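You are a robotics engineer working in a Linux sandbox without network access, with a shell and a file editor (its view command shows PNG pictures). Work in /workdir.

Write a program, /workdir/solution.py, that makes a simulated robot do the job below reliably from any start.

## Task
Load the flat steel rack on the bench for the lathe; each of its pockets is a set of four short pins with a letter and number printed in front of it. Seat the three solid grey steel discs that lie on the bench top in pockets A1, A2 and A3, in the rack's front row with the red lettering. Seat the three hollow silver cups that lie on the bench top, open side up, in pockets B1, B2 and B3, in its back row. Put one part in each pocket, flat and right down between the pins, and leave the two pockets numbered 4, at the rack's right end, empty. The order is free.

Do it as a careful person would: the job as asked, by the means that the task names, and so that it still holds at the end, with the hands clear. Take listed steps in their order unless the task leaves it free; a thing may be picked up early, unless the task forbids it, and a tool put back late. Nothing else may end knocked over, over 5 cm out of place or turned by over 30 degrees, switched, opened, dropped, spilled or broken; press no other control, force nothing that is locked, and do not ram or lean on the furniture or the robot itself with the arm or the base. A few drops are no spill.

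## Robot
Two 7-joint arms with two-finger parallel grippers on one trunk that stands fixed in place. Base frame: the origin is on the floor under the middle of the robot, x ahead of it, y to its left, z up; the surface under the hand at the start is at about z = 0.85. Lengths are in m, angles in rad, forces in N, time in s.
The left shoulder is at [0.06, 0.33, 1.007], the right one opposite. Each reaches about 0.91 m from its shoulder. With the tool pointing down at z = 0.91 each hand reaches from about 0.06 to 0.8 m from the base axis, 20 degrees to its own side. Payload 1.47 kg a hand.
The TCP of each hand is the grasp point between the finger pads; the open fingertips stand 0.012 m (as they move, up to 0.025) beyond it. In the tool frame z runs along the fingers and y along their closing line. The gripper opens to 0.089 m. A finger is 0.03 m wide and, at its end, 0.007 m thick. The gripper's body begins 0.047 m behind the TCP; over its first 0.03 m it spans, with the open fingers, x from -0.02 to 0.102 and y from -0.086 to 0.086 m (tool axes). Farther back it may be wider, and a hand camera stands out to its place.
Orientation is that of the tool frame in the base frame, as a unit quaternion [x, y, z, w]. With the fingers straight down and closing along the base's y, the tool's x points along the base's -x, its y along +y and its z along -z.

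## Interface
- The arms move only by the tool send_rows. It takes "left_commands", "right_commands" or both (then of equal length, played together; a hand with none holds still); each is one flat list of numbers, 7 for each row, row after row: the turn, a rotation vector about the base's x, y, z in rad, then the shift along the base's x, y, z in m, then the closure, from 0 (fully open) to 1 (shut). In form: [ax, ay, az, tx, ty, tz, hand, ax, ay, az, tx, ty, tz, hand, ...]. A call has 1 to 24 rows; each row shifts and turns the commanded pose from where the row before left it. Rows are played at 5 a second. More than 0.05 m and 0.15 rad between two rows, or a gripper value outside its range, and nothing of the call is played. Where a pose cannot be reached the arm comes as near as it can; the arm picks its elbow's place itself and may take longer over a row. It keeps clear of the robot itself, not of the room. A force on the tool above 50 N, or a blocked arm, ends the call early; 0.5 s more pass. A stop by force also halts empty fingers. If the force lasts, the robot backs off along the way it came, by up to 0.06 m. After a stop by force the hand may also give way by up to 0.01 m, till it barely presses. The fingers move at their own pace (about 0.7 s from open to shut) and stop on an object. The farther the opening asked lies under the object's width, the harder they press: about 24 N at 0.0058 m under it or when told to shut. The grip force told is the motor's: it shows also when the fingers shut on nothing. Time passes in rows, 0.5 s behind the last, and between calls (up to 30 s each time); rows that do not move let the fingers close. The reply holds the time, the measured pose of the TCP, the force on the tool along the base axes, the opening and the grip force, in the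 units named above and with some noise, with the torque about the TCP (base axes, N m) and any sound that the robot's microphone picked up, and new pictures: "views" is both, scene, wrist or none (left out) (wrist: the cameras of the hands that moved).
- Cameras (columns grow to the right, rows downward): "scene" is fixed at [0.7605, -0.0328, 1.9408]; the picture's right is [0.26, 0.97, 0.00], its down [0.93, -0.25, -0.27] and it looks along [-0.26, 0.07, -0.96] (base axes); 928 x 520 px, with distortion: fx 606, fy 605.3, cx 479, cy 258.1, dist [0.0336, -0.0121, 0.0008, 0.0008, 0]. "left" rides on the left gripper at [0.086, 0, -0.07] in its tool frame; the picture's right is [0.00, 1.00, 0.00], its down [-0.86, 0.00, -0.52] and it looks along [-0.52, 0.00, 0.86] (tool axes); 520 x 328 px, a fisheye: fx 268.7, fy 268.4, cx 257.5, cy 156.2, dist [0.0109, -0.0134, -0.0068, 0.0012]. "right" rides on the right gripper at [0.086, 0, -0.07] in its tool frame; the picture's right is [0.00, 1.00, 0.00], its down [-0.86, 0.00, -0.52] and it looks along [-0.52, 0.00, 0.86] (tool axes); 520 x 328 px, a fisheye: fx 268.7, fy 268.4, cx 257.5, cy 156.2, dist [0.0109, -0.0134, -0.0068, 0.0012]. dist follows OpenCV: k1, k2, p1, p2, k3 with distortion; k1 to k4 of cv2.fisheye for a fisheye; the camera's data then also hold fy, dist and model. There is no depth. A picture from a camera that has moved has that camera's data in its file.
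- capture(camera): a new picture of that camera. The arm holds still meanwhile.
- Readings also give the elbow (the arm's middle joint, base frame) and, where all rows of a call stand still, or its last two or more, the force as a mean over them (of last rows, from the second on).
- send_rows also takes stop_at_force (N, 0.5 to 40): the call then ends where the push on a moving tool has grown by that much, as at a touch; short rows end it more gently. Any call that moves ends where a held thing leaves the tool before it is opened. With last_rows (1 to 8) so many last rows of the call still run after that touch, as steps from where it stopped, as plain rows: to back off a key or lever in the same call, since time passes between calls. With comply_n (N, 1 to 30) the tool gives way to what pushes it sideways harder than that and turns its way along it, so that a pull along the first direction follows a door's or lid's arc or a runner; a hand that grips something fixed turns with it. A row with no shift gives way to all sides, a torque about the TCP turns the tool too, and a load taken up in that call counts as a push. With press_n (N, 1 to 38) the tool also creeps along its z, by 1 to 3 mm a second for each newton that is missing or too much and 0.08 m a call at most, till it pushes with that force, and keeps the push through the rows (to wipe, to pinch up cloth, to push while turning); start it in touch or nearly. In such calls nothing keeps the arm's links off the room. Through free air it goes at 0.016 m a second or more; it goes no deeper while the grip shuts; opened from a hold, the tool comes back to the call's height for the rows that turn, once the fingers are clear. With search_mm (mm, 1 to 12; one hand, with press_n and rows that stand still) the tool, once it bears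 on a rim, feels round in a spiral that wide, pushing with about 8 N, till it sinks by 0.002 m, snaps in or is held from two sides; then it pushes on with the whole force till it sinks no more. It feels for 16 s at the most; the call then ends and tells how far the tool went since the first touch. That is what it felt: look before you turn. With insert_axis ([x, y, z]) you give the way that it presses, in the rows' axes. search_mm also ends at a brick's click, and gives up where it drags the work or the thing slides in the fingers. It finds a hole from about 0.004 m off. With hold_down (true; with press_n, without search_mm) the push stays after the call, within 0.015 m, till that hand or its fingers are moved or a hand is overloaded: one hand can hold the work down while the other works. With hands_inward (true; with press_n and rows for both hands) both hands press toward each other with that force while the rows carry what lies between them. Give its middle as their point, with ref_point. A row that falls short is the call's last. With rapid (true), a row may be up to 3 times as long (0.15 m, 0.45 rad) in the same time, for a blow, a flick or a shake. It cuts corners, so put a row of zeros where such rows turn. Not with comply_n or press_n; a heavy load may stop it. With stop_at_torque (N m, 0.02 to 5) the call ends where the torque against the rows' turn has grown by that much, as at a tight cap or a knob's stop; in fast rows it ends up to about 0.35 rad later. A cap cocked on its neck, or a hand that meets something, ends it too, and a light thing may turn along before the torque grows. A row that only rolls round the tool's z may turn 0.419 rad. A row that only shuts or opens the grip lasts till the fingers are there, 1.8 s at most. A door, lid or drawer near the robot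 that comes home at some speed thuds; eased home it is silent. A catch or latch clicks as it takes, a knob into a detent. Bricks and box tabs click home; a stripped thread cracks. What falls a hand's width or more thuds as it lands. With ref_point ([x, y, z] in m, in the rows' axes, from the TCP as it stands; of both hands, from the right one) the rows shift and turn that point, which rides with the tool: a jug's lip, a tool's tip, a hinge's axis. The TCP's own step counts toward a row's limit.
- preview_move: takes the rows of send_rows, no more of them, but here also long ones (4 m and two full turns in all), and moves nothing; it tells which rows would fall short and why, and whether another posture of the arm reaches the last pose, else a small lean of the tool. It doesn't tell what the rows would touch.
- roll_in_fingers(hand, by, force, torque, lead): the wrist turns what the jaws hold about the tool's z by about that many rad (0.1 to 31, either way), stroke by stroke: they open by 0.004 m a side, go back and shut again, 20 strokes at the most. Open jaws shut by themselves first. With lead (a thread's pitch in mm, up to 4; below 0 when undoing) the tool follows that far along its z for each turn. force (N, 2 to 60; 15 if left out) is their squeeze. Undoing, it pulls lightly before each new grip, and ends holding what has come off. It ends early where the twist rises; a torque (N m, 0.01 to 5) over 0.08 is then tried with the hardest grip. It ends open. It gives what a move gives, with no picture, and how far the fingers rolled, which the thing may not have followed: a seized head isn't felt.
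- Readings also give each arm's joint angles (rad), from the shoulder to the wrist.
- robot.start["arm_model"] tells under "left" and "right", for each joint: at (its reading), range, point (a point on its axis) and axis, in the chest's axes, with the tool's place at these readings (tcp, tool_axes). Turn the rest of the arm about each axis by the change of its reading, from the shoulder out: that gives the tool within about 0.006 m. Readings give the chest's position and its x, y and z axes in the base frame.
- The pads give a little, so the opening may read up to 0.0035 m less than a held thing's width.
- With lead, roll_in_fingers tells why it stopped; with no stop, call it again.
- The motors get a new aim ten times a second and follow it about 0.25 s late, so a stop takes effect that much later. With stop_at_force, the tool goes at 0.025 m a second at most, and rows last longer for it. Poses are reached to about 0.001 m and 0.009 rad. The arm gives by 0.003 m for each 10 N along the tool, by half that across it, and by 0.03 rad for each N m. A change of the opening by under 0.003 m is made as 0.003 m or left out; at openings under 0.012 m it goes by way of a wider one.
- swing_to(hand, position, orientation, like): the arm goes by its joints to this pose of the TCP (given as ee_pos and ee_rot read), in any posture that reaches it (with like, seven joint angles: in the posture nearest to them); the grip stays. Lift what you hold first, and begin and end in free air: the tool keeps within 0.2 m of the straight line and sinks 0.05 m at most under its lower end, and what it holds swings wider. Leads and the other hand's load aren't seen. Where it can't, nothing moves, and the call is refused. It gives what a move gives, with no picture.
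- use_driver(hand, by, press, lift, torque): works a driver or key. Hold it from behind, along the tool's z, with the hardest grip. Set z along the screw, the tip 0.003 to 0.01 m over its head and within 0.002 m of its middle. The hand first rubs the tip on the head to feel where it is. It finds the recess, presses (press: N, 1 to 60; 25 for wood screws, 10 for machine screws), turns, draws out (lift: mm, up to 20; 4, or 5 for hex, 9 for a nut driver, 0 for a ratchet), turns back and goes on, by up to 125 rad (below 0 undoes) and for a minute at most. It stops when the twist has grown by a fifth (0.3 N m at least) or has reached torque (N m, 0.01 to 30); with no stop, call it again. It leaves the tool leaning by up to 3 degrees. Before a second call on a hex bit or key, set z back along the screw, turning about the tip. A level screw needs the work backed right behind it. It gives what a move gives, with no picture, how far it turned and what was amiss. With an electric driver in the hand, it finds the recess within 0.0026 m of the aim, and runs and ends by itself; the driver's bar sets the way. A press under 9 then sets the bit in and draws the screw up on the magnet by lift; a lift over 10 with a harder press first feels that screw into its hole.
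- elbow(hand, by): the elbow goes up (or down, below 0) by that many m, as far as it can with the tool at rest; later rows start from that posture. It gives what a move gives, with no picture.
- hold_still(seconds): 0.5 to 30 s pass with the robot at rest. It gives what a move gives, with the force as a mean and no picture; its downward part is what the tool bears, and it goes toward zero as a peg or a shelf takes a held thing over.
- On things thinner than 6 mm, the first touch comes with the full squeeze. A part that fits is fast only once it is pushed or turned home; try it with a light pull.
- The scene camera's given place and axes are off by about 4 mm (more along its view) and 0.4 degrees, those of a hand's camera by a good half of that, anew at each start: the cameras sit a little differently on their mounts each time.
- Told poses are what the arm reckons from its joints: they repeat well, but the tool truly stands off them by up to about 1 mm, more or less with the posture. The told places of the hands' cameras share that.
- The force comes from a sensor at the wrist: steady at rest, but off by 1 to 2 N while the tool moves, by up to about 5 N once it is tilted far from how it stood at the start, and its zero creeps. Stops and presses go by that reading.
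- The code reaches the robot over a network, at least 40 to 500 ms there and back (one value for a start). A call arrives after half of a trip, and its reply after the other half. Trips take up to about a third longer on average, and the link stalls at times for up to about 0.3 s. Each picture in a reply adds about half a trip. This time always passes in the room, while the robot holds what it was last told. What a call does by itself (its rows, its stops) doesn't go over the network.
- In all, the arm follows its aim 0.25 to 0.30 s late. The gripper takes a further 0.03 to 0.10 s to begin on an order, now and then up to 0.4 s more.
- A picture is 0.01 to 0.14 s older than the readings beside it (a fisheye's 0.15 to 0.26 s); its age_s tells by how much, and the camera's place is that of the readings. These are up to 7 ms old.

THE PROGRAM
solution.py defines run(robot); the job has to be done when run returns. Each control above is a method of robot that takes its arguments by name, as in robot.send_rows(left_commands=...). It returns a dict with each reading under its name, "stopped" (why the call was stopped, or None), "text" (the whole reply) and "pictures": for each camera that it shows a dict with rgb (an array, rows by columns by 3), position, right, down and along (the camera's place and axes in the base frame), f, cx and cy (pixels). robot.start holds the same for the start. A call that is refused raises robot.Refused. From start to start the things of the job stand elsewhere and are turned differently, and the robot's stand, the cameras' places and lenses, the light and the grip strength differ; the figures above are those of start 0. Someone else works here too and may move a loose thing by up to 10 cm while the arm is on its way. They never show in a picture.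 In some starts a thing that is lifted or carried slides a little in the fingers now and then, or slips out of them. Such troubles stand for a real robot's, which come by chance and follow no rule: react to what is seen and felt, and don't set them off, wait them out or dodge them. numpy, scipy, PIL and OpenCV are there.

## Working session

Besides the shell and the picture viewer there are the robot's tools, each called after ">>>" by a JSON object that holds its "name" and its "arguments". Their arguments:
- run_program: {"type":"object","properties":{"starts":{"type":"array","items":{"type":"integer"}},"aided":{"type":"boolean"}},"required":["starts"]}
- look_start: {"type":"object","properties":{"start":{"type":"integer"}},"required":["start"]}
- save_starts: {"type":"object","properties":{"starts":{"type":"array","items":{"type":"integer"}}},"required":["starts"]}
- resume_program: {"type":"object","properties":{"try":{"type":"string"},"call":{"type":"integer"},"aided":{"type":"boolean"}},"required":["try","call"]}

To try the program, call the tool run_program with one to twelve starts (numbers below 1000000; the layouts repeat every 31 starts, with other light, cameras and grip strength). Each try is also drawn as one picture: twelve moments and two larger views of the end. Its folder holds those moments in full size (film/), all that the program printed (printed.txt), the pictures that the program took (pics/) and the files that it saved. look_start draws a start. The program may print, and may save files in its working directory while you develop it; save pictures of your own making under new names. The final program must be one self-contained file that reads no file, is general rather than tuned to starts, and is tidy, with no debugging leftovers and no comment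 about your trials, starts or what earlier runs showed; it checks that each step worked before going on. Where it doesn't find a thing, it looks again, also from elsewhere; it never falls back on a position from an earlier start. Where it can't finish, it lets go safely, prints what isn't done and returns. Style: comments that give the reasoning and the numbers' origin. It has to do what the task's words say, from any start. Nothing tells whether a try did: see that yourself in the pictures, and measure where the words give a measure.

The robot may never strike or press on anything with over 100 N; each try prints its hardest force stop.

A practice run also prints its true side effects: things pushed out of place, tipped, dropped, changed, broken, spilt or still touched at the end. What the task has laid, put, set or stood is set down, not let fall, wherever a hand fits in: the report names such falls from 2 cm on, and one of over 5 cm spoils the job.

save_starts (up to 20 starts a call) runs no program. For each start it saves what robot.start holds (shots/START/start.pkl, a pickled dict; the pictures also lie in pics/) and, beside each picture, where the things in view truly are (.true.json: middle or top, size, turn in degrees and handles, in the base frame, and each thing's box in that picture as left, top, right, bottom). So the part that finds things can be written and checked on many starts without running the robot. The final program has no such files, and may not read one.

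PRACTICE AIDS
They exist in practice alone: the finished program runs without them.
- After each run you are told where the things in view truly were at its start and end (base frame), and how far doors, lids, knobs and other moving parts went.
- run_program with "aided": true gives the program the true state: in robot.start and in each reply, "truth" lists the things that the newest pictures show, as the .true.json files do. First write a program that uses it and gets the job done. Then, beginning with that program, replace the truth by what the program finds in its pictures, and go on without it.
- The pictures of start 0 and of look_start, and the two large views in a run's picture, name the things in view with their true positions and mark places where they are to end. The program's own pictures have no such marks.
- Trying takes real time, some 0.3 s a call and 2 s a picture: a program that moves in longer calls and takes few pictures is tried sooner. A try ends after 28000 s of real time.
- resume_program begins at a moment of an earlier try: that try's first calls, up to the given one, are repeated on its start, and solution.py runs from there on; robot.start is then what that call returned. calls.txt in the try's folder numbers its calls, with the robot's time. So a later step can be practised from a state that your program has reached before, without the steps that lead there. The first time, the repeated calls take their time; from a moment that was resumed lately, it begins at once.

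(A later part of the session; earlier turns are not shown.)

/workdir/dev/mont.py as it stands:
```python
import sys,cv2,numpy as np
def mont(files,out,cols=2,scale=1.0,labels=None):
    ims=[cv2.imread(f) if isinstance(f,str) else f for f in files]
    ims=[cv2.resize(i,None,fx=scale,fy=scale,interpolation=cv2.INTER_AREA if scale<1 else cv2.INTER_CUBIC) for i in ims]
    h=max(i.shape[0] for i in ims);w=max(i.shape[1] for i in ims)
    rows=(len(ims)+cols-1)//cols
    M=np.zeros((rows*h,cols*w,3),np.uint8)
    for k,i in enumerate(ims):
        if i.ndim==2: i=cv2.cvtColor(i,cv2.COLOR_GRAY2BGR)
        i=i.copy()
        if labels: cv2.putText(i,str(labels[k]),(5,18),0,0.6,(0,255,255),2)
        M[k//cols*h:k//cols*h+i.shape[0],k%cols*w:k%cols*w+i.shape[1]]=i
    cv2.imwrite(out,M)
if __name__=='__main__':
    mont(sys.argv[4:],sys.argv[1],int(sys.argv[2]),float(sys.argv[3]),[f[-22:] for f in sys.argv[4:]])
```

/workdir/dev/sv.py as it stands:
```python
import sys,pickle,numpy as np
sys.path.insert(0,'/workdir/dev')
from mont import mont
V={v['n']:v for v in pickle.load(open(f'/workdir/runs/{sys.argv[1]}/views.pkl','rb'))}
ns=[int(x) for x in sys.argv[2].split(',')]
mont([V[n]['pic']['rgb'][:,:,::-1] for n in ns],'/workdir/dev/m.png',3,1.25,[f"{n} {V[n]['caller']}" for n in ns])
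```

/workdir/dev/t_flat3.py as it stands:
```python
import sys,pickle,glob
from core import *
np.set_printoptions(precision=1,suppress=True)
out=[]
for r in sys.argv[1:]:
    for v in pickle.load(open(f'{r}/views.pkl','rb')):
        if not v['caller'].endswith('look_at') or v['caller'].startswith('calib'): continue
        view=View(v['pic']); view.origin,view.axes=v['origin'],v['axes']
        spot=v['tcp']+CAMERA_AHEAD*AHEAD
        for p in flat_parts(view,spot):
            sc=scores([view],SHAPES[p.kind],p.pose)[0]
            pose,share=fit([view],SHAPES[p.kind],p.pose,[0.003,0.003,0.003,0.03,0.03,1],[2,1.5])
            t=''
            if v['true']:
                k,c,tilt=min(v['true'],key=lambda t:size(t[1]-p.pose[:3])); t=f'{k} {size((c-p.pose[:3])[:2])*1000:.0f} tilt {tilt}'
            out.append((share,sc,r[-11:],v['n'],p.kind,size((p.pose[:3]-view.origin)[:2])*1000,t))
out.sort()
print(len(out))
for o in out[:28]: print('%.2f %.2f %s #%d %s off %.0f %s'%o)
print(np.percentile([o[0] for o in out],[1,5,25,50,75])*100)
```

```bash
cd /workdir; for r in 017_start8 017_start13 017_start22; do echo == $r; grep -E "LIE|refind|SETBACK|stray|read_end|free_spot" runs/$r/log.txt | cut -c1-150; done; sed -n '/LIE/,/SETBACK/p' runs/017_start13/log.txt | head -14 | cut -c1-230
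```

```text
== 017_start8
[38 80.2] refind cup [  20.2 -164.9    1.6] t[-0.  0.] <cup err [0.2 0.1 0.6] tilt 0> (0.6s)
[44 88.0] SETBACK load the cup is no longer where it was seen
[48 93.9] refind cup [  69.9 -145.1    1.6] t[-0.  0.] <cup err [-0.1 -0.1  0.6] tilt 0> (0.5s)
[51 99.0] refind cup [-140.  -165.1    1.5] t[-0.  0.] <cup err [ 0.  -0.1  0.5] tilt 0> (0.5s)
[61 112.0] LIE
[63 115.4] free_spot [-100. -170.  -12.] (0.0s)
[79 137.9] stray_part disc [-100.3 -167.9   17.2] t[89.8 -0.6] <cup err [ 0.7  0.1 -0.8] tilt 90> (58.7s)
[84 173.5] read_end cup [-100.3 -167.9   17.2] t[89.8 -0.6] <cup err [ 0.7  0.1 -0.8] tilt 90> (0.2s)
[84 173.5] refind cup [-100.3 -167.9   17.2] t[89.8 -0.6] <cup err [ 0.7  0.1 -0.8] tilt 90> (60.6s)
[84 173.5] SETBACK load the cup has to be laid down and taken anew to go into B2
[87 178.0] refind cup [  70.4 -144.7    1.5] t[-0.  0.] <cup err [0.4 0.3 0.5] tilt 0> (0.5s)
[131 229.9] stray_part disc [ -99.8 -167.5   17.4] t[91.1  0.5] <cup err [ 1.2  0.5 -0.6] tilt 90> (33.8s)
[136 266.9] read_end cup [ -99.8 -167.5   17.4] t[91.1  0.5] <cup err [ 1.2  0.5 -0.6] tilt 90> (0.2s)
[136 266.9] refind cup [ -99.8 -167.5   17.4] t[91.1  0.5] <cup err [ 1.2  0.5 -0.6] tilt 90> (35.3s)
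[146 276.0] LIE
[149 280.5] free_spot [-100. -170.  -12.] (0.0s)
[159 297.0] refind cup [-100.7 -167.4    2. ] t[180.  -0.] <cup err [ 0.3 -0.4  1. ] tilt 180> (0.5s)
[159 297.0] SETBACK load the cup has to be laid down and taken anew to go into B2
[162 301.4] refind cup [-100.6 -167.6    2. ] t[180.  -0.] <cup err [ 0.4 -0.6  1. ] tilt 180> (0.5s)
[175 317.9] free_spot [-100. -170.  -12.] (0.0s)
[185 334.2] refind cup [-111.4 -197.6    1.6] t[-0.  0.] <cup err [0.6 0.4 0.6] tilt 0> (0.6s)
[185 334.2] SETBACK load the cup has to be laid down and taken anew to go into B2
[188 339.1] refind cup [-111.3 -198.3    1.5] t[-0.  0.] <cup err [ 0.7 -0.3  0.5] tilt 0> (0.5s)
[220 400.6] refind cup [-299.8 -167.9    1.6] t[-0.  0.] <cup err [ 0.2 -2.9  0.6] tilt 0> (0.6s)
== 017_start13
[15 47.7] refind cup [  20.2 -165.5    1.6] t[-0.  0.] <cup err [ 0.2 -0.5  0.6] tilt 0> (0.5s)
[25 61.2] LIE
[27 65.3] free_spot [   0. -250.  -12.] (0.0s)
[37 82.0] refind cup [  25.  -204.3    1.7] t[-0.  0.] <cup err [-0.  -0.3  0.7] tilt 0> (0.4s)
[37 82.0] SETBACK load the cup has to be laid down and taken anew to go into B3
[40 86.3] refind cup [-139.9 -164.8    1.7] t[-0.  0.] <cup err [0.1 0.2 0.7] tilt 0> (0.5s)
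[78 154.9] refind cup [-300.1 -164.5    1.6] t[-0.  0.] <cup err [-0.1  0.5  0.6] tilt 0> (0.6s)
[112 218.9] refind cup [  24.9 -204.1    1.6] t[-0.  0.] <cup err [-0.1 -0.1  0.6] tilt 0> (0.6s)
== 017_start22
[15 47.3] refind cup [  20.1 -165.6    1.5] t[-0.  0.] <cup err [ 0.1 -0.6  0.5] tilt 0> (0.5s)
[31 65.9] LIE
[33 69.3] free_spot [   0. -250.  -12.] (0.0s)
[49 93.4] stray_part disc [   6.6 -246.2   17.4] t[90.8  1.2] <cup err [ 0.6  0.8 -0.6] tilt 90> (47.6s)
[54 129.4] read_end cup [   6.6 -246.2   17.4] t[90.8  1.2] <cup err [ 0.6  0.8 -0.6] tilt 90> (0.2s)
[54 129.4] refind cup [   6.6 -246.2   17.4] t[90.8  1.2] <cup err [ 0.6  0.8 -0.6] tilt 90> (49.5s)
[54 129.4] SETBACK load the cup has to be laid down and taken anew to go into B3
[57 134.1] refind cup [-139.9 -165.7    1.6] t[-0.  0.] <cup err [ 0.1 -0.7  0.6] tilt 0> (0.5s)
[101 214.8] refind cup [-299.6 -166.     1.6] t[-0.  0.] <cup err [ 0.4 -1.   0.6] tilt 0> (0.5s)
[135 269.1] refind cup [   8.1 -245.8    2. ] t[180.  -0.] <cup err [  2.1   1.2 -16. ] tilt 90> (0.7s)
[150 288.2] SETBACK load the cup is no longer where it was seen
[160 300.6] stray_part disc [   6.7 -246.5   17.5] t[90.3  2. ] <cup err [ 0.7  0.5 -0.5] tilt 90> (49.0s)
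[165 336.9] read_end cup [   6.7 -246.5   17.5] t[90.3  2. ] <cup err [ 0.7  0.5 -0.5] tilt 90> (0.2s)
[165 336.9] refind cup [   6.7 -246.5   17.5] t[90.3  2. ] <cup err [ 0.7  0.5 -0.5] tilt 90> (50.9s)
[175 347.1] LIE
[178 352.3] free_spot [ -40. -250.  -12.] (0.0s)
[188 369.5] refind cup [ -38.2 -246.4    2. ] t[180.  -0.] (0.6s)
[188 369.5] SETBACK load the cup has to be laid down and taken anew to go into B3
[191 374.5] refind cup [ -38.9 -246.6    2. ] t[180.  -0.] (0.6s)
[204 392.9] free_spot [ -40. -250.  -12.] (0.0s)
[214 410.0] refind cup [ -47.6 -270.4    1.5] t[-0.  0.] <cup err [ 0.4 -0.4  0.5] tilt 0> (0.7s)
[214 410.0] SETBACK load the cup has to be laid down and taken anew to go into B3
[217 415.2] refind cup [ -47.1 -272.4    1.6] t[-0.  0.] <cup err [ 0.9 -2.4  0.6] tilt 0> (0.6s)
[237 442.3] refind cup [  52.8 -152.5    1.7] t[-0.  0.] <cup err [-0.2  0.5  0.7] tilt 0> (0.5s)
[237 442.3] SETBACK load the right hand was stopped in row 7 (right hand): the held thing left the tool; the commanded pose is now the measured one
[240 446.9] refind cup [  52.9 -152.9    1.6] t[-0.  0.] <cup err [-0.1  0.1  0.6] tilt 0> (0.4s)
[25 61.2] LIE
[26 64.1]    rows right 1  [0.5561, -0.1221, 0.8785] q [0.4 0.5 0.  1.6 0.1 1.2 0.3] F [-0.5, -1.0, 0.5] 0.0598 28.1 
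[27 65.3] free_spot [   0. -250.  -12.] (0.0s)
[28 66.8]    rows right 4  [0.5557, -0.1218, 0.9223] q [0.4 0.4 0.  1.6 0.1 1.3 0.4] F [0.0, -0.2, -2.9] 0.0598 27.2 
[29 69.7]    rows right 10  [0.4659, -0.1014, 0.9337] q [ 0.4 -0.2  0.3  2.6 -1.9  0.6  2.4] F [-0.1, -0.3, -2.5] 0.0598 28.1 
[30 73.2]    rows right 14 {'stop_at_force': 6.0} [0.4659, -0.1016, 0.8942] q [ 0.4 -0.1  0.3  2.6 -2.   0.7  2.5] F [0.0, -0.3, -2.2] 0.0598 27.8 
[31 75.0]    rows right 13 {'stop_at_force': 6.0} [0.4667, -0.1017, 0.8934] q [ 0.4 -0.1  0.3  2.6 -2.   0.7  2.5] F [0.4, -0.3, 0.0] 0.0598 27.9 !!["stopped in row 6 (right hand): the force on the tool changed by as much as was a
[32 76.1]    rows right 1  [0.4656, -0.1018, 0.8932] q [ 0.4 -0.1  0.3  2.6 -2.   0.7  2.5] F [0.1, -0.5, 0.6] 0.0763 0.0 
[33 77.7]    rows right 4  [0.4661, -0.1017, 0.9354] q [ 0.4 -0.2  0.3  2.6 -1.9  0.6  2.4] F [0.3, -0.4, 0.4] 0.0766 0.1 
[34 78.9]    rows right 2  [0.4659, -0.1018, 0.9924] q [ 0.4 -0.4  0.3  2.6 -1.7  0.5  2.1] F [0.1, -0.3, 0.7] 0.0766 0.0 
[35 80.8]    rows right 6  [0.4256, -0.1008, 0.9911] q [ 0.7 -0.3 -0.1  2.4 -0.3  0.8  0.8] F [0.3, 0.0, 0.8] 0.0766 0.1 
[37 82.0] look #7 right [  -0.5 -291.9  129.1] (0.1s)
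[37 82.0] flat_parts 0.91 cup [  25.  -204.3    1.7] t[-0.  0.] <cup err [-0.  -0.3  0.7] tilt 0> (0.3s)
[37 82.0] refind cup [  25.  -204.3    1.7] t[-0.  0.] <cup err [-0.  -0.3  0.7] tilt 0> (0.4s)
```

```bash
cd /workdir; export OMP_NUM_THREADS=1 OPENBLAS_NUM_THREADS=1; sed -n '/^\[135 /,/^\[151 /p' runs/017_start22/log.txt | cut -c1-200; cd dev; python3 t_flat3.py ../runs/017_* | head -12; python3 sv.py 017_start22 31,32,33,34,35,36
```

```text
[135 269.1] look #32 right [   6.7 -301.   130.4] (0.1s)
[135 269.1] flat_parts 0.58 disc [   8.1 -245.8    2. ] t[-0.  0.] <cup err [  2.1   1.2 -16. ] tilt 90> (0.6s)
[135 269.1] refind cup [   8.1 -245.8    2. ] t[180.  -0.] <cup err [  2.1   1.2 -16. ] tilt 90> (0.7s)
[135 269.1] plan_grip right cost 0.0 heading -0.00 z [  0.  -20.8 -97.8] offset [ 0.  3. 15.] (1.0s)
[136 272.8]    rows right 5  [0.4216, -0.0594, 0.9915] q [0.4 0.1 0.2 1.9 0.1 1.4 0.6] F [-0.6, 0.0, 0.2] 0.0768 0.0 
[137 274.3]    rows right 4  [0.4225, -0.058, 0.9216] q [0.4 0.1 0.2 2.  0.1 1.2 0.5] F [-0.7, 0.2, 0.1] 0.0768 0.1 
[139 275.5] look #33 right [   8.1 -243.    59.5] (0.1s)
[139 275.5] locate 0.62 cup [   6.8 -243.     5.1] t[179.8  -0. ] <cup err [  0.8   4.  -12.9] tilt 90> (0.1s)
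[140 276.8]    rows right 1  [0.4251, -0.0581, 0.9206] q [0.4 0.1 0.2 2.  0.1 1.2 0.5] F [-0.8, 0.0, 0.3] 0.0764 0.1 
[142 278.0] look #34 right [   7.1 -239.8   58.6] (0.1s)
[142 278.0] locate 0.69 cup [   6.9 -239.7    8.2] t[179.7  -0. ] <cup err [ 0.9  7.3 -9.8] tilt 90> (0.1s)
[143 279.3]    rows right 1  [0.428, -0.0571, 0.9214] q [0.4 0.1 0.2 2.  0.1 1.2 0.6] F [-0.6, 0.1, -0.1] 0.0768 0.0 
[145 280.5] look #35 right [   6.2 -237.    59.4] (0.1s)
[145 280.5] locate 0.68 cup [   6.6 -239.7    8.5] t[179.1  -0. ] <cup err [ 0.6  7.3 -9.5] tilt 90> (0.1s)
[146 283.5]    rows right 9 {'stop_at_force': 6.0} [0.428, -0.0578, 0.8788] q [0.4 0.2 0.2 2.  0.1 1.1 0.5] F [-0.7, 0.0, 0.0] 0.0764 0.1 
[148 284.7] look #36 right [   6.8 -236.7   17. ] (0.1s)
[148 284.7] locate 0.23 cup [   7.5 -248.     9.8] t[179.2  -0. ] <cup err [ 1.5 -1.  -8.2] tilt 90> (0.5s)
[149 286.5]    rows right 1  [0.4281, -0.0578, 0.879] q [0.4 0.2 0.2 2.  0.1 1.1 0.5] F [-0.7, 0.0, 0.2] 0.0764 0.1 
[150 288.2]    rows right 5  [0.4285, -0.0584, 0.9216] q [0.4 0.1 0.2 2.  0.1 1.2 0.5] F [-0.5, 0.1, 0.0] 0.0764 0.0 
[150 288.2] SETBACK load the cup is no longer where it was seen
[150 288.2] next_move =========== cup [   6.6 -239.7    8.5] t[179.1  -0. ] <cup err [ 0.6  7.3 -9.5] tilt 90> -> B3 (0.0s)
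[150 288.2] next_move =========== cup [   6.6 -239.7    8.5] t[179.1  -0. ] <cup err [ 0.6  7.3 -9.5] tilt 90> -> B3 (0.0s)
[150 288.2] plan_grip left cost 1.0 heading -0.50 z [-10.  -18.3 -97.8] offset [ 1.4  2.6 15. ] (1.0s)
[150 288.2] plan_grip right cost 1.0 heading -0.50 z [-10.  -18.3 -97.8] offset [ 1.4  2.6 15. ] (0.8s)
[151 291.3]    rows right 3  [0.428, -0.0585, 0.9919] q [0.4 0.1 0.2 1.9 0.1 1.4 0.6] F [-0.6, -0.1, -0.2] 0.0764 0.1 
33
0.32 0.58 017_start22 #32 disc off 2 cup 3 tilt 90
0.34 0.65 /017_start8 #11 disc off 126 disc 14 tilt 0
0.37 0.75 /017_start8 #50 cup off 6 cup 3 tilt 0
0.46 0.69 /017_start8 #16 disc off 121 disc 0 tilt 0
0.56 0.76 /017_start8 #30 disc off 110 disc 2 tilt 0
0.56 0.74 017_start13 #8 cup off 3 cup 0 tilt 0
0.56 0.74 /017_start8 #7 cup off 0 cup 1 tilt 0
0.57 0.75 017_start22 #24 cup off 3 cup 1 tilt 0
0.58 0.76 017_start22 #13 cup off 3 cup 1 tilt 0
0.58 0.77 017_start13 #3 cup off 3 cup 1 tilt 0
0.59 0.72 017_start22 #11 disc off 129 disc 1 tilt 0
```

View /workdir/dev/m.png

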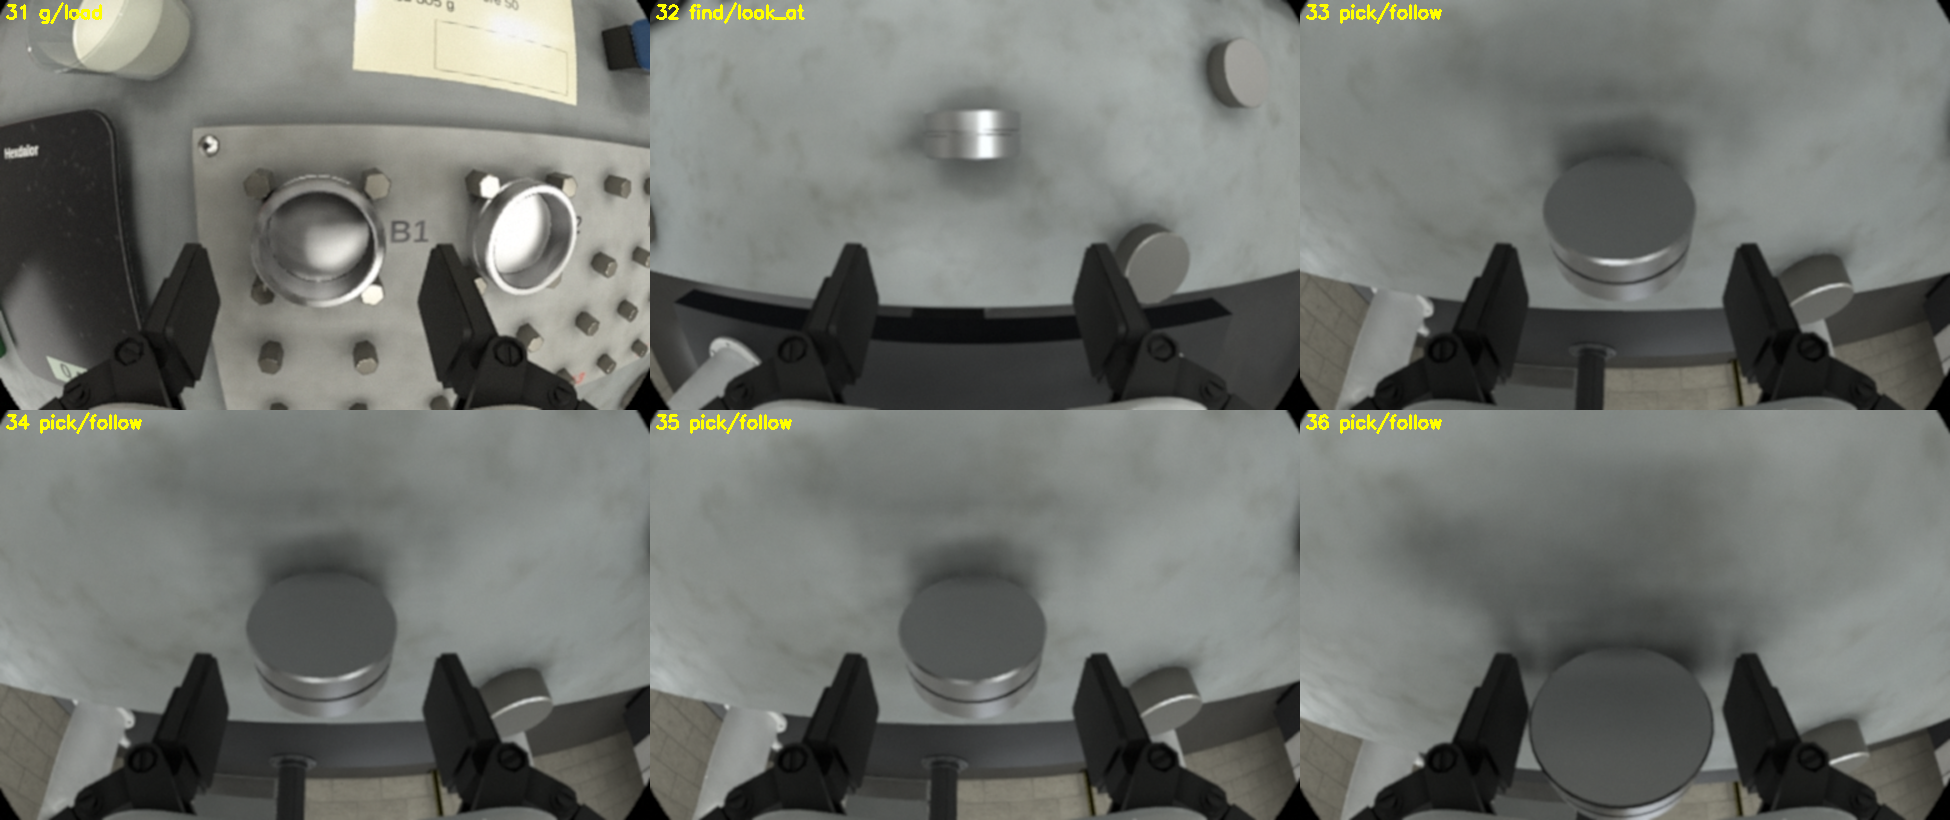

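```bash
cd /workdir; wc -l dev/core.py; sed -n 1,420p dev/core.py
```

```text
1203 dev/core.py
"""Load the lathe rack: steel discs into pockets A1-A3, silver cups into B1-B3.

The scene camera finds the rack and the parts roughly. A hand camera then finds
each part exactly and, once it is held over its pocket, measures it against the
pins in one and the same picture, so that the camera's mounting error cancels.
The part is lowered until the plate is felt, and is looked at again afterwards.

Once the rack is found, everything is reckoned in the rack's frame: the origin in
the middle of the plate's top, x to the right along the rows, y from row A to row
B, z up. A pose is (x, y, z, tilt about x, tilt about y, turn about z).
"""
from dataclasses import dataclass, field
from itertools import product

import cv2
import numpy as np
from scipy.optimize import linear_sum_assignment
from scipy.spatial.transform import Rotation

RIGHT, AHEAD, UP = np.eye(3)

# The rack and the parts, as measured (m). The plate lies on a bench 0.85 m high.
PLATE_THICKNESS = 0.012
PLATE_IN_BASE = 0.850 + PLATE_THICKNESS
BENCH = -PLATE_THICKNESS
PLATE_HALF = np.array([0.228, 0.104])
POCKETS = {f"{row}{i + 1}": np.array([-0.165 + 0.11 * i, y, 0.0])
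           for row, y in (("A", -0.05), ("B", 0.05)) for i in range(4)}
# Hexagonal pins on a pocket's diagonals, a flat towards it: 2 mm of play all round.
PIN_OFFSET, PIN_RADIUS, PIN_HEIGHT = 0.038, 0.006, 0.017
RADIUS, CHAMFER = 0.030, 0.001
HEIGHT = {"disc": 0.028, "cup": 0.027}
BORE_RADIUS, CUP_FLOOR = 0.025, 0.007
# The back row comes first, so that nothing has to be carried over a filled pocket.
WANTED = {"cup": ("B1", "B2", "B3"), "disc": ("A1", "A2", "A3")}

# Pointing straight down, a hand cannot reach the back row. Leaning by this much (rad)
# it can, and its camera, on the far side, then looks almost straight down.
LEAN = 0.35
LEAN_LIMITS = -0.21, 1.08  # beyond these the gripper's body would come down on the bench
# From the arm model: the TCP lies 0.247 m along the tool from the wrist's axis and
# 0.076 m beside it, and the wrist gets at most 0.649 m from the shoulder.
WRIST_BACK, WRIST_ASIDE = 0.247, 0.076
STRETCH_MIN, STRETCH_MAX = 0.20, 0.642
AJAR = 0.14  # closure for a gap of 76 mm: 8 mm free on each side of a part
# The TCP from a part's middle: the fingertips then end 4 mm above the part's foot,
# and halfway between the front and back pins.
GRIP = np.array([0.0, -0.005, 0.015])
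HOVER = 0.042  # above the grip, which leaves the fingertips 18 mm over the part
HEADROOM = 0.014  # under a carried part; no more, so that a slip does no harm
LOOKOUT = 0.13  # height of the TCP for travelling empty and for overviews
CAMERA_AHEAD = 0.055  # of the TCP, at the usual lean
LANE = -0.15  # parts are carried along this line, just clear of the plate's front
# From these places a hand camera covers the rack and the bench before it.
SEARCH_SPOTS = [np.array([x, y, 0.0]) for x, y in (
    (0.36, -0.16), (0.36, -0.29), (0.18, -0.29), (0.18, -0.16), (0.11, 0.01), (0.0, -0.16), (0.0, -0.29),
    (-0.11, 0.01), (-0.18, -0.16), (-0.18, -0.29), (-0.36, -0.29), (-0.36, -0.16))]
TOUCH = 6.0  # N; well above the 1 to 2 N that the sensor is off by while moving

FAINT = 2.0  # an edge this many times as strong as the picture's noise counts half
# Outlines score 0.6 to 0.9 on a part in plain view and up to about 0.4 on clutter.
SEEN, SURE = 0.45, 0.54  # for a part where one is expected, and anywhere else
EDGES_MET = 0.35  # share of a fitted outline that has to lie on edges; clutter gives 0.25


class Setback(Exception):
    """A step did not work; the job goes on from what is seen next."""


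# --------------------------------------------------------------------- geometry

def level(angle):
    """Horizontal unit vectors at these angles from the x axis."""
    angle = np.asarray(angle, float)
    return np.stack([np.cos(angle), np.sin(angle), np.zeros_like(angle)], -1)


def turn(vector):
    return Rotation.from_rotvec(vector).as_matrix()


def turn_between(axes, goal):
    return Rotation.from_matrix(goal @ axes.T).as_rotvec()


def wrap(angle):
    return (angle + np.pi) % (2 * np.pi) - np.pi


def size(vector):
    return np.linalg.norm(vector, axis=-1)


def pose_at(point, axis=UP):
    """The pose of a round part with this middle and axis."""
    return np.r_[point, np.arctan2(size(axis[:2]), axis[2]) * level(np.arctan2(axis[0], -axis[1]))]


def axes_of(pose):
    return turn([pose[3], pose[4], 0.0]) @ turn(pose[5] * UP)


def to_world(pose, points):
    return points @ axes_of(pose).T + pose[:3]


def to_local(pose, points):
    return (points - pose[:3]) @ axes_of(pose)


def grid(*ranges):
    """All combinations of the values -half ... half, for each (half, step) given."""
    lines = [np.arange(-round(half / step), round(half / step) + 1) * step for half, step in ranges]
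    return np.stack(np.meshgrid(*lines, indexing="ij"), -1).reshape(-1, len(lines))


def tool(heading=0.0, lean=LEAN):
    """Tool axes: camera ahead, fingers down and leaning ahead, all turned left by heading."""
    return turn(heading * UP) @ turn(lean * RIGHT) @ np.column_stack([AHEAD, RIGHT, -UP])


def heading_of(vector):
    return np.arctan2(-vector[0], vector[1])


def off_plate(point):
    """Horizontal distance from the plate's edge, below 0 over the plate."""
    return (np.abs(point[..., :2]) - PLATE_HALF).max(-1)


PIN_ANGLES = np.tile(np.radians([45, 135, 225, 315]), len(POCKETS))
PINS = np.repeat(list(POCKETS.values()), 4, axis=0) + PIN_OFFSET * level(PIN_ANGLES)
ROUND = level(np.arange(60) * np.pi / 30)
ROUND_WAYS = np.cross(UP, ROUND)


@dataclass(eq=False)
class Part:
    kind: str
    pose: np.ndarray
    failed: list = field(default_factory=list)  # (arm, heading) of each grip that did not work
    handled: bool = False

    @property
    def axis(self):
        return axes_of(self.pose)[:, 2]

    @property
    def foot(self):
        return self.pose[:3] - HEIGHT[self.kind] / 2 * self.axis

    @property
    def tilt(self):
        return size(self.pose[3:5])

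    @property
    def on_side(self):
        return abs(np.tan(self.tilt)) > RADIUS / (HEIGHT[self.kind] / 2)  # past its tipping point

    @property
    def upside_down(self):
        return self.axis[2] < 0 and not self.on_side

    @property
    def upward(self):
        """The way to lift it: straight up, or along its axis where it lies propped up."""
        return UP if self.on_side or np.sin(self.tilt) < 0.08 else self.axis * np.sign(self.axis[2])

    @property
    def rise(self):
        """How far it reaches above and below its middle."""
        return HEIGHT[self.kind] / 2 * abs(np.cos(self.tilt)) + RADIUS * np.sin(self.tilt)

    @property
    def lowest(self):
        return self.pose[2] - self.rise

    @property
    def highest(self):
        return self.pose[2] + self.rise

    def sits_in(self, pocket):
        """A part caught on a pin tilts by 0.28 rad or more, with its foot 8 mm or more up."""
        offset = self.foot - POCKETS[pocket]
        return size(offset[:2]) < 0.006 and offset[2] < 0.005 and self.tilt < 0.12

    @property
    def done(self):
        return any(self.sits_in(pocket) for pocket in WANTED[self.kind])


# --------------------------------------------------------------------- pictures

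def sample(image, pixels):
    return cv2.remap(image, pixels.astype(np.float32), None, cv2.INTER_LINEAR,
                     borderMode=cv2.BORDER_REPLICATE)


def edge_field(gx, gy, faint):
    """Edges as vectors up to 1 long at twice their normal's angle. That drops their sign
    and colour, as it must: bare metal may mirror anything."""
    xx, yy, xy = (gx * gx).sum(-1), (gy * gy).sum(-1), (gx * gy).sum(-1)
    return np.float32(np.dstack([xx - yy, 2 * xy]) / (xx + yy + faint ** 2)[..., None])


class View:
    """A picture, its gradients and its camera."""

    def __init__(self, picture):
        self.lens = picture
        self.origin = np.array(picture["position"], float)
        self.axes = Rotation.from_matrix([picture[k] for k in ("right", "down", "along")]).as_matrix()
        self.rgb = np.asarray(picture["rgb"], np.float32)
        # Grey steel may be just as bright as its own shadow and differ from it only in hue. So
        # brightness and two hues each count in units of their own noise, whatever the light.
        # The scene camera is smoothed less: a pin is only 7 pixels wide there.
        blur = 1.0 if picture["model"] == "fisheye" else 0.7
        smooth = np.dstack([cv2.GaussianBlur(self.rgb @ np.float32(mix), (0, 0), blur + more)
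                            for mix, more in (([1, 1, 1], 0), ([1, 0, -1], 0.5), ([1, -2, 1], 0.5))])
        gx, gy = cv2.Sobel(smooth, -1, 1, 0), cv2.Sobel(smooth, -1, 0, 1)
        noise = np.float32(np.percentile(np.hypot(gx, gy), 35, axis=(0, 1)) + 0.4)
        self.gx, self.gy = gx / noise, gy / noise
        self.edges = edge_field(self.gx, self.gy, FAINT)

    def refer_to(self, frame):
        """Reckon the camera's place in the given frame from now on."""
        self.origin, self.axes = to_local(frame, self.origin), self.axes @ axes_of(frame)
        return self

    def project(self, points):
        """OpenCV's lens models, cut off outside the field of view where they fold back."""
        k = self.lens["dist"]
        x, y, z = np.moveaxis((points - self.origin) @ self.axes.T, -1, 0)
        if self.lens["model"] == "fisheye":
            r = np.hypot(x, y) + 1e-12
            angle = np.minimum(np.arctan2(r, z), 1.35)
            s = angle * angle
            gain = angle * (1 + s * (k[0] + s * (k[1] + s * (k[2] + s * k[3])))) / r
            u, v = gain * x, gain * y
        else:
            x, y = np.clip(np.array([x, y]) / np.maximum(z, 1e-3), -1.5, 1.5)
            s = x * x + y * y
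            gain = 1 + s * (k[0] + s * (k[1] + s * k[4]))
            u = gain * x + 2 * k[2] * x * y + k[3] * (s + 2 * x * x)
            v = gain * y + 2 * k[3] * x * y + k[2] * (s + 2 * y * y)
        return np.stack([self.lens["f"] * u + self.lens["cx"], self.lens["fy"] * v + self.lens["cy"]], -1)

    def shows(self, pixels, margin=2):
        return ((pixels > margin) & (pixels < np.array(self.rgb.shape[1::-1]) - 1 - margin)).all(-1)

    def trace(self, pose, outline):
        """The pixels of an outline at this pose, and its normals in the picture."""
        points = to_world(pose, outline[0])
        pixels = self.project(points)
        step = self.project(points + 1e-4 * outline[1] @ axes_of(pose).T) - pixels
        step /= size(step)[:, None] + 1e-12
        return pixels, np.stack([-step[:, 1], step[:, 0]], -1).astype(np.float32)

    def face(self, top):
        """The colours within the rim of a part whose top is there."""
        return sample(self.rgb, self.project(top + np.arange(0.012, 0.0255, 0.002)[:, None, None] * ROUND))

    def match(self, pixels, normals):
        """Near 1 where a clear edge runs along the outline, below 0 where one crosses it."""
        edges, (nx, ny) = sample(self.edges, pixels), normals.T
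        return (edges[..., 0] * (nx * nx - ny * ny) + edges[..., 1] * 2 * nx * ny) * self.shows(pixels)


class Plan:
    """A picture's edges laid onto a square of a level plane, where circles are round."""

    def __init__(self, view, middle, half, cell):
        self.view, self.cell = view, cell
        line = grid((half, cell))[:, 0]
        self.points = middle + line[None, :, None] * RIGHT + line[:, None, None] * AHEAD
        pixels = np.float32(view.project(self.points))
        gx, gy = sample(view.gx, pixels), sample(view.gy, pixels)
        dx, dy = np.gradient(pixels, axis=1), np.gradient(pixels, axis=0)
        scale = np.sqrt(np.abs(dx[..., :1] * dy[..., 1:] - dx[..., 1:] * dy[..., :1])) + 1e-9
        ex, ey = ((gx * d[..., :1] + gy * d[..., 1:]) / scale for d in (dx, dy))
        self.edges = edge_field(ex, ey, 2 * FAINT) * view.shows(pixels)[..., None]

    def rings(self, radius, width):
        """For each cell, how well the edges at that radius run round it (up to 1)."""
        x, y = np.meshgrid(*[grid((radius + 3 * width, self.cell))[:, 0]] * 2)
        band = np.exp(-0.5 * ((np.hypot(x, y) - radius) / width) ** 2)
        angle = 2 * np.arctan2(y, x)
        return sum(cv2.filter2D(self.edges[..., i], -1, np.float32(band * wave(angle) / band.sum()),
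                                borderType=cv2.BORDER_CONSTANT) for i, wave in enumerate((np.cos, np.sin)))

    def tops(self, score, least, most):
        """The best places for a part's top, at least a radius apart. Steel is as grey as most of the
        picture: its colour channels differ by a tenth at most, those of a round rust stain by 0.4."""
        found, grey = [], np.median(self.view.rgb, axis=(0, 1)) + 1
        while score.max() > least and len(found) < most:
            top = self.points[np.unravel_index(score.argmax(), score.shape)]
            score = np.where(size(self.points - top) < RADIUS, -1, score)
            colour = self.view.face(top).mean((0, 1)) / grey
            if np.ptp(colour) < 0.25 * colour.mean():
                found.append(top)
        return found


# A shape gives the edges that show from an eye, as points and directions in its own frame.

def rack_shape(eye):
    """Of each pin: the foot of the faces towards the eye, the top of the others, and
    the two upright edges between them."""
    angles = PIN_ANGLES[:, None] + np.arange(6) * np.pi / 3
    normals, ways = level(angles), level(angles + np.pi / 2)
    middles = PINS[:, None] + PIN_RADIUS * normals
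    facing = ((eye - middles) * normals).sum(-1) > 0
    rims = middles + np.where(facing, 0, PIN_HEIGHT)[..., None] * UP
    from_aside = size((eye - PINS)[:, :2]) > 0.25 * eye[2]
    corners = (middles + PIN_RADIUS * np.tan(np.pi / 6) * ways)[
        (facing != np.roll(facing, -1, axis=1)) & from_aside[:, None]]
    points = [(rims + s * PIN_RADIUS * ways).reshape(-1, 3) for s in (-0.25, 0.25)]
    points += [corners + s * PIN_HEIGHT * UP for s in (0.3, 0.7)]
    return (np.concatenate(points),
            np.concatenate([ways.reshape(-1, 3)] * 2 + [np.tile(UP, (len(corners), 1))] * 2))


def arcs(*circles):
    """An outline of level circles, each given as (radius, height, which points show)."""
    return np.concatenate([np.array([radius * ROUND + z * UP, ROUND_WAYS])[:, np.broadcast_to(shown, len(ROUND))]
                           for radius, z, shown in circles], axis=1)


def body_shape(eye, half):
    """The chamfered edge of each end, as far as it shows, and the wall's two straight edges."""
    facing = ROUND @ eye / RADIUS
    ends = arcs(*[(RADIUS - CHAMFER, end * half, end * eye[2] > half) for end in (1, -1)],
                *[(RADIUS, end * (half - CHAMFER), facing > 1.1) for end in (1, -1)])
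    if size(eye[:2]) < RADIUS + 0.4 * abs(eye[2]):  # the wall is seen edge-on
        return ends
    sides = RADIUS * level(np.arctan2(eye[1], eye[0]) + np.arccos(RADIUS / size(eye[:2])) * np.array([1, -1]))
    points = (sides[:, None] + np.linspace(-0.8, 0.8, 9)[:, None] * half * UP).reshape(-1, 3)
    return np.concatenate([ends, [points, np.tile(UP, (len(points), 1))]], axis=1)


def bore_shape(eye):
    """The edges that a cup has and a disc has not: the bore's chamfer and its floor."""
    top, depth = HEIGHT["cup"] / 2, HEIGHT["cup"] - CUP_FLOOR
    if eye[2] < top + 0.3 * size(eye[:2]):
        return np.zeros((2, 0, 3))
    floor = BORE_RADIUS * ROUND + (top - depth) * UP
    in_mouth = floor + (eye - floor) * depth / (eye[2] - top + depth)
    return arcs((BORE_RADIUS + CHAMFER, top, True), (BORE_RADIUS, top - CHAMFER, ROUND @ eye < BORE_RADIUS),
                (BORE_RADIUS, top - depth, size(in_mouth[:, :2]) < BORE_RADIUS - 0.002))


def disc_shape(eye):
    return body_shape(eye, HEIGHT["disc"] / 2)


def cup_shape(eye):
    return np.concatenate([body_shape(eye, HEIGHT["cup"] / 2), bore_shape(eye)], axis=1)


SHAPES = {"disc": disc_shape, "cup": cup_shape}


def scores(views, shape, pose, shifts=np.zeros((1, 3))):
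    """How well the shape lies on the pictures' edges, for each shift of the pose."""
    total = np.zeros(len(shifts))
    for view in views:
        outline = shape(to_local(pose, view.origin))
        if len(outline[0]):
            pixels = view.project(to_world(pose, outline[0]) + shifts[:, None])
            total += view.match(pixels, view.trace(pose, outline)[1]).mean(1)
    return total / len(views)


def nearest_edges(view, pixels, normals, reach):
    """Along each normal: how far off the best edge lies (pixels), and how clear it is."""
    steps = np.arange(-reach - 1, reach + 1.01, 0.5)
    gx, gy = (sample(image, pixels[:, None] + steps[:, None] * normals[:, None]) for image in (view.gx, view.gy))
    nx, ny = normals.T[..., None, None]
    across, along = ((gx * nx + gy * ny) ** 2).sum(-1), ((gy * nx - gx * ny) ** 2).sum(-1)
    edge = np.sqrt(across)
    inner = edge[:, 1:-1]
    crest = (inner >= edge[:, :-2]) & (inner > edge[:, 2:]) & (across > 2 * along)[:, 1:-1]
    merit = crest * np.sqrt(inner) * np.exp(-0.5 * (steps[1:-1] / reach) ** 2)
    best = merit.argmax(1) + 1
    before, peak, after = (edge[np.arange(len(best)), best + i] for i in (-1, 0, 1))
    found = (merit.max(1) > 0) & view.shows(pixels, reach + 1)
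    gap = steps[best] + 0.25 * (after - before) / np.maximum(2 * peak - before - after, 1e-6)
    return found * gap, found * peak ** 2 / (peak ** 2 + (2 * FAINT) ** 2)


def fit(views, shape, start, spread, reaches):
    """Draw a shape onto the nearest edges, looking for them within each reach (pixels) in turn.

    spread tells how far each value of the pose may well be from the start.
    Returns the pose and the share of the outline that then lies on an edge.
    """
    pose, stiffness = start.copy(), np.asarray(spread, float) ** -2
    for reach in reaches:
        rows = []
        for view in views:
            outline = shape(to_local(pose, view.origin))
            pixels, normals = view.trace(pose, outline)
            moves = [((view.project(to_world(pose + nudge, outline[0])) - pixels) * normals).sum(1) / 1e-5
                     for nudge in 1e-5 * np.eye(6)]
            rows.append(np.column_stack([*nearest_edges(view, pixels, normals, reach), *moves])[view.shows(pixels)])
        rows = np.concatenate(rows)
        gap, weight, slope = rows[:, 0], rows[:, 1], rows[:, 2:]
        step = np.zeros(6)
        for _ in range(5):  # least squares, reweighted to shed the edges of other things
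            trust = 0.25 * weight / (1 + ((gap - slope @ step) / (0.3 * reach)) ** 2) ** 2
            step = np.linalg.solve(slope.T @ (trust[:, None] * slope) + np.diag(stiffness),
                                   slope.T @ (trust * gap) + stiffness * (start - pose))
        pose += step
    return pose, weight[np.abs(gap - slope @ step) < 1].sum() / max(len(rows), 1)


def locate(views, kind, guesses, span, depth, tilt=0.03):
    """The best pose of a part within span (level) and depth (along the line of sight) of
    any guess, and its score. The space is scanned before fitting, as a fit alone
    may settle on the wrong one of a part's many concentric edges."""
```

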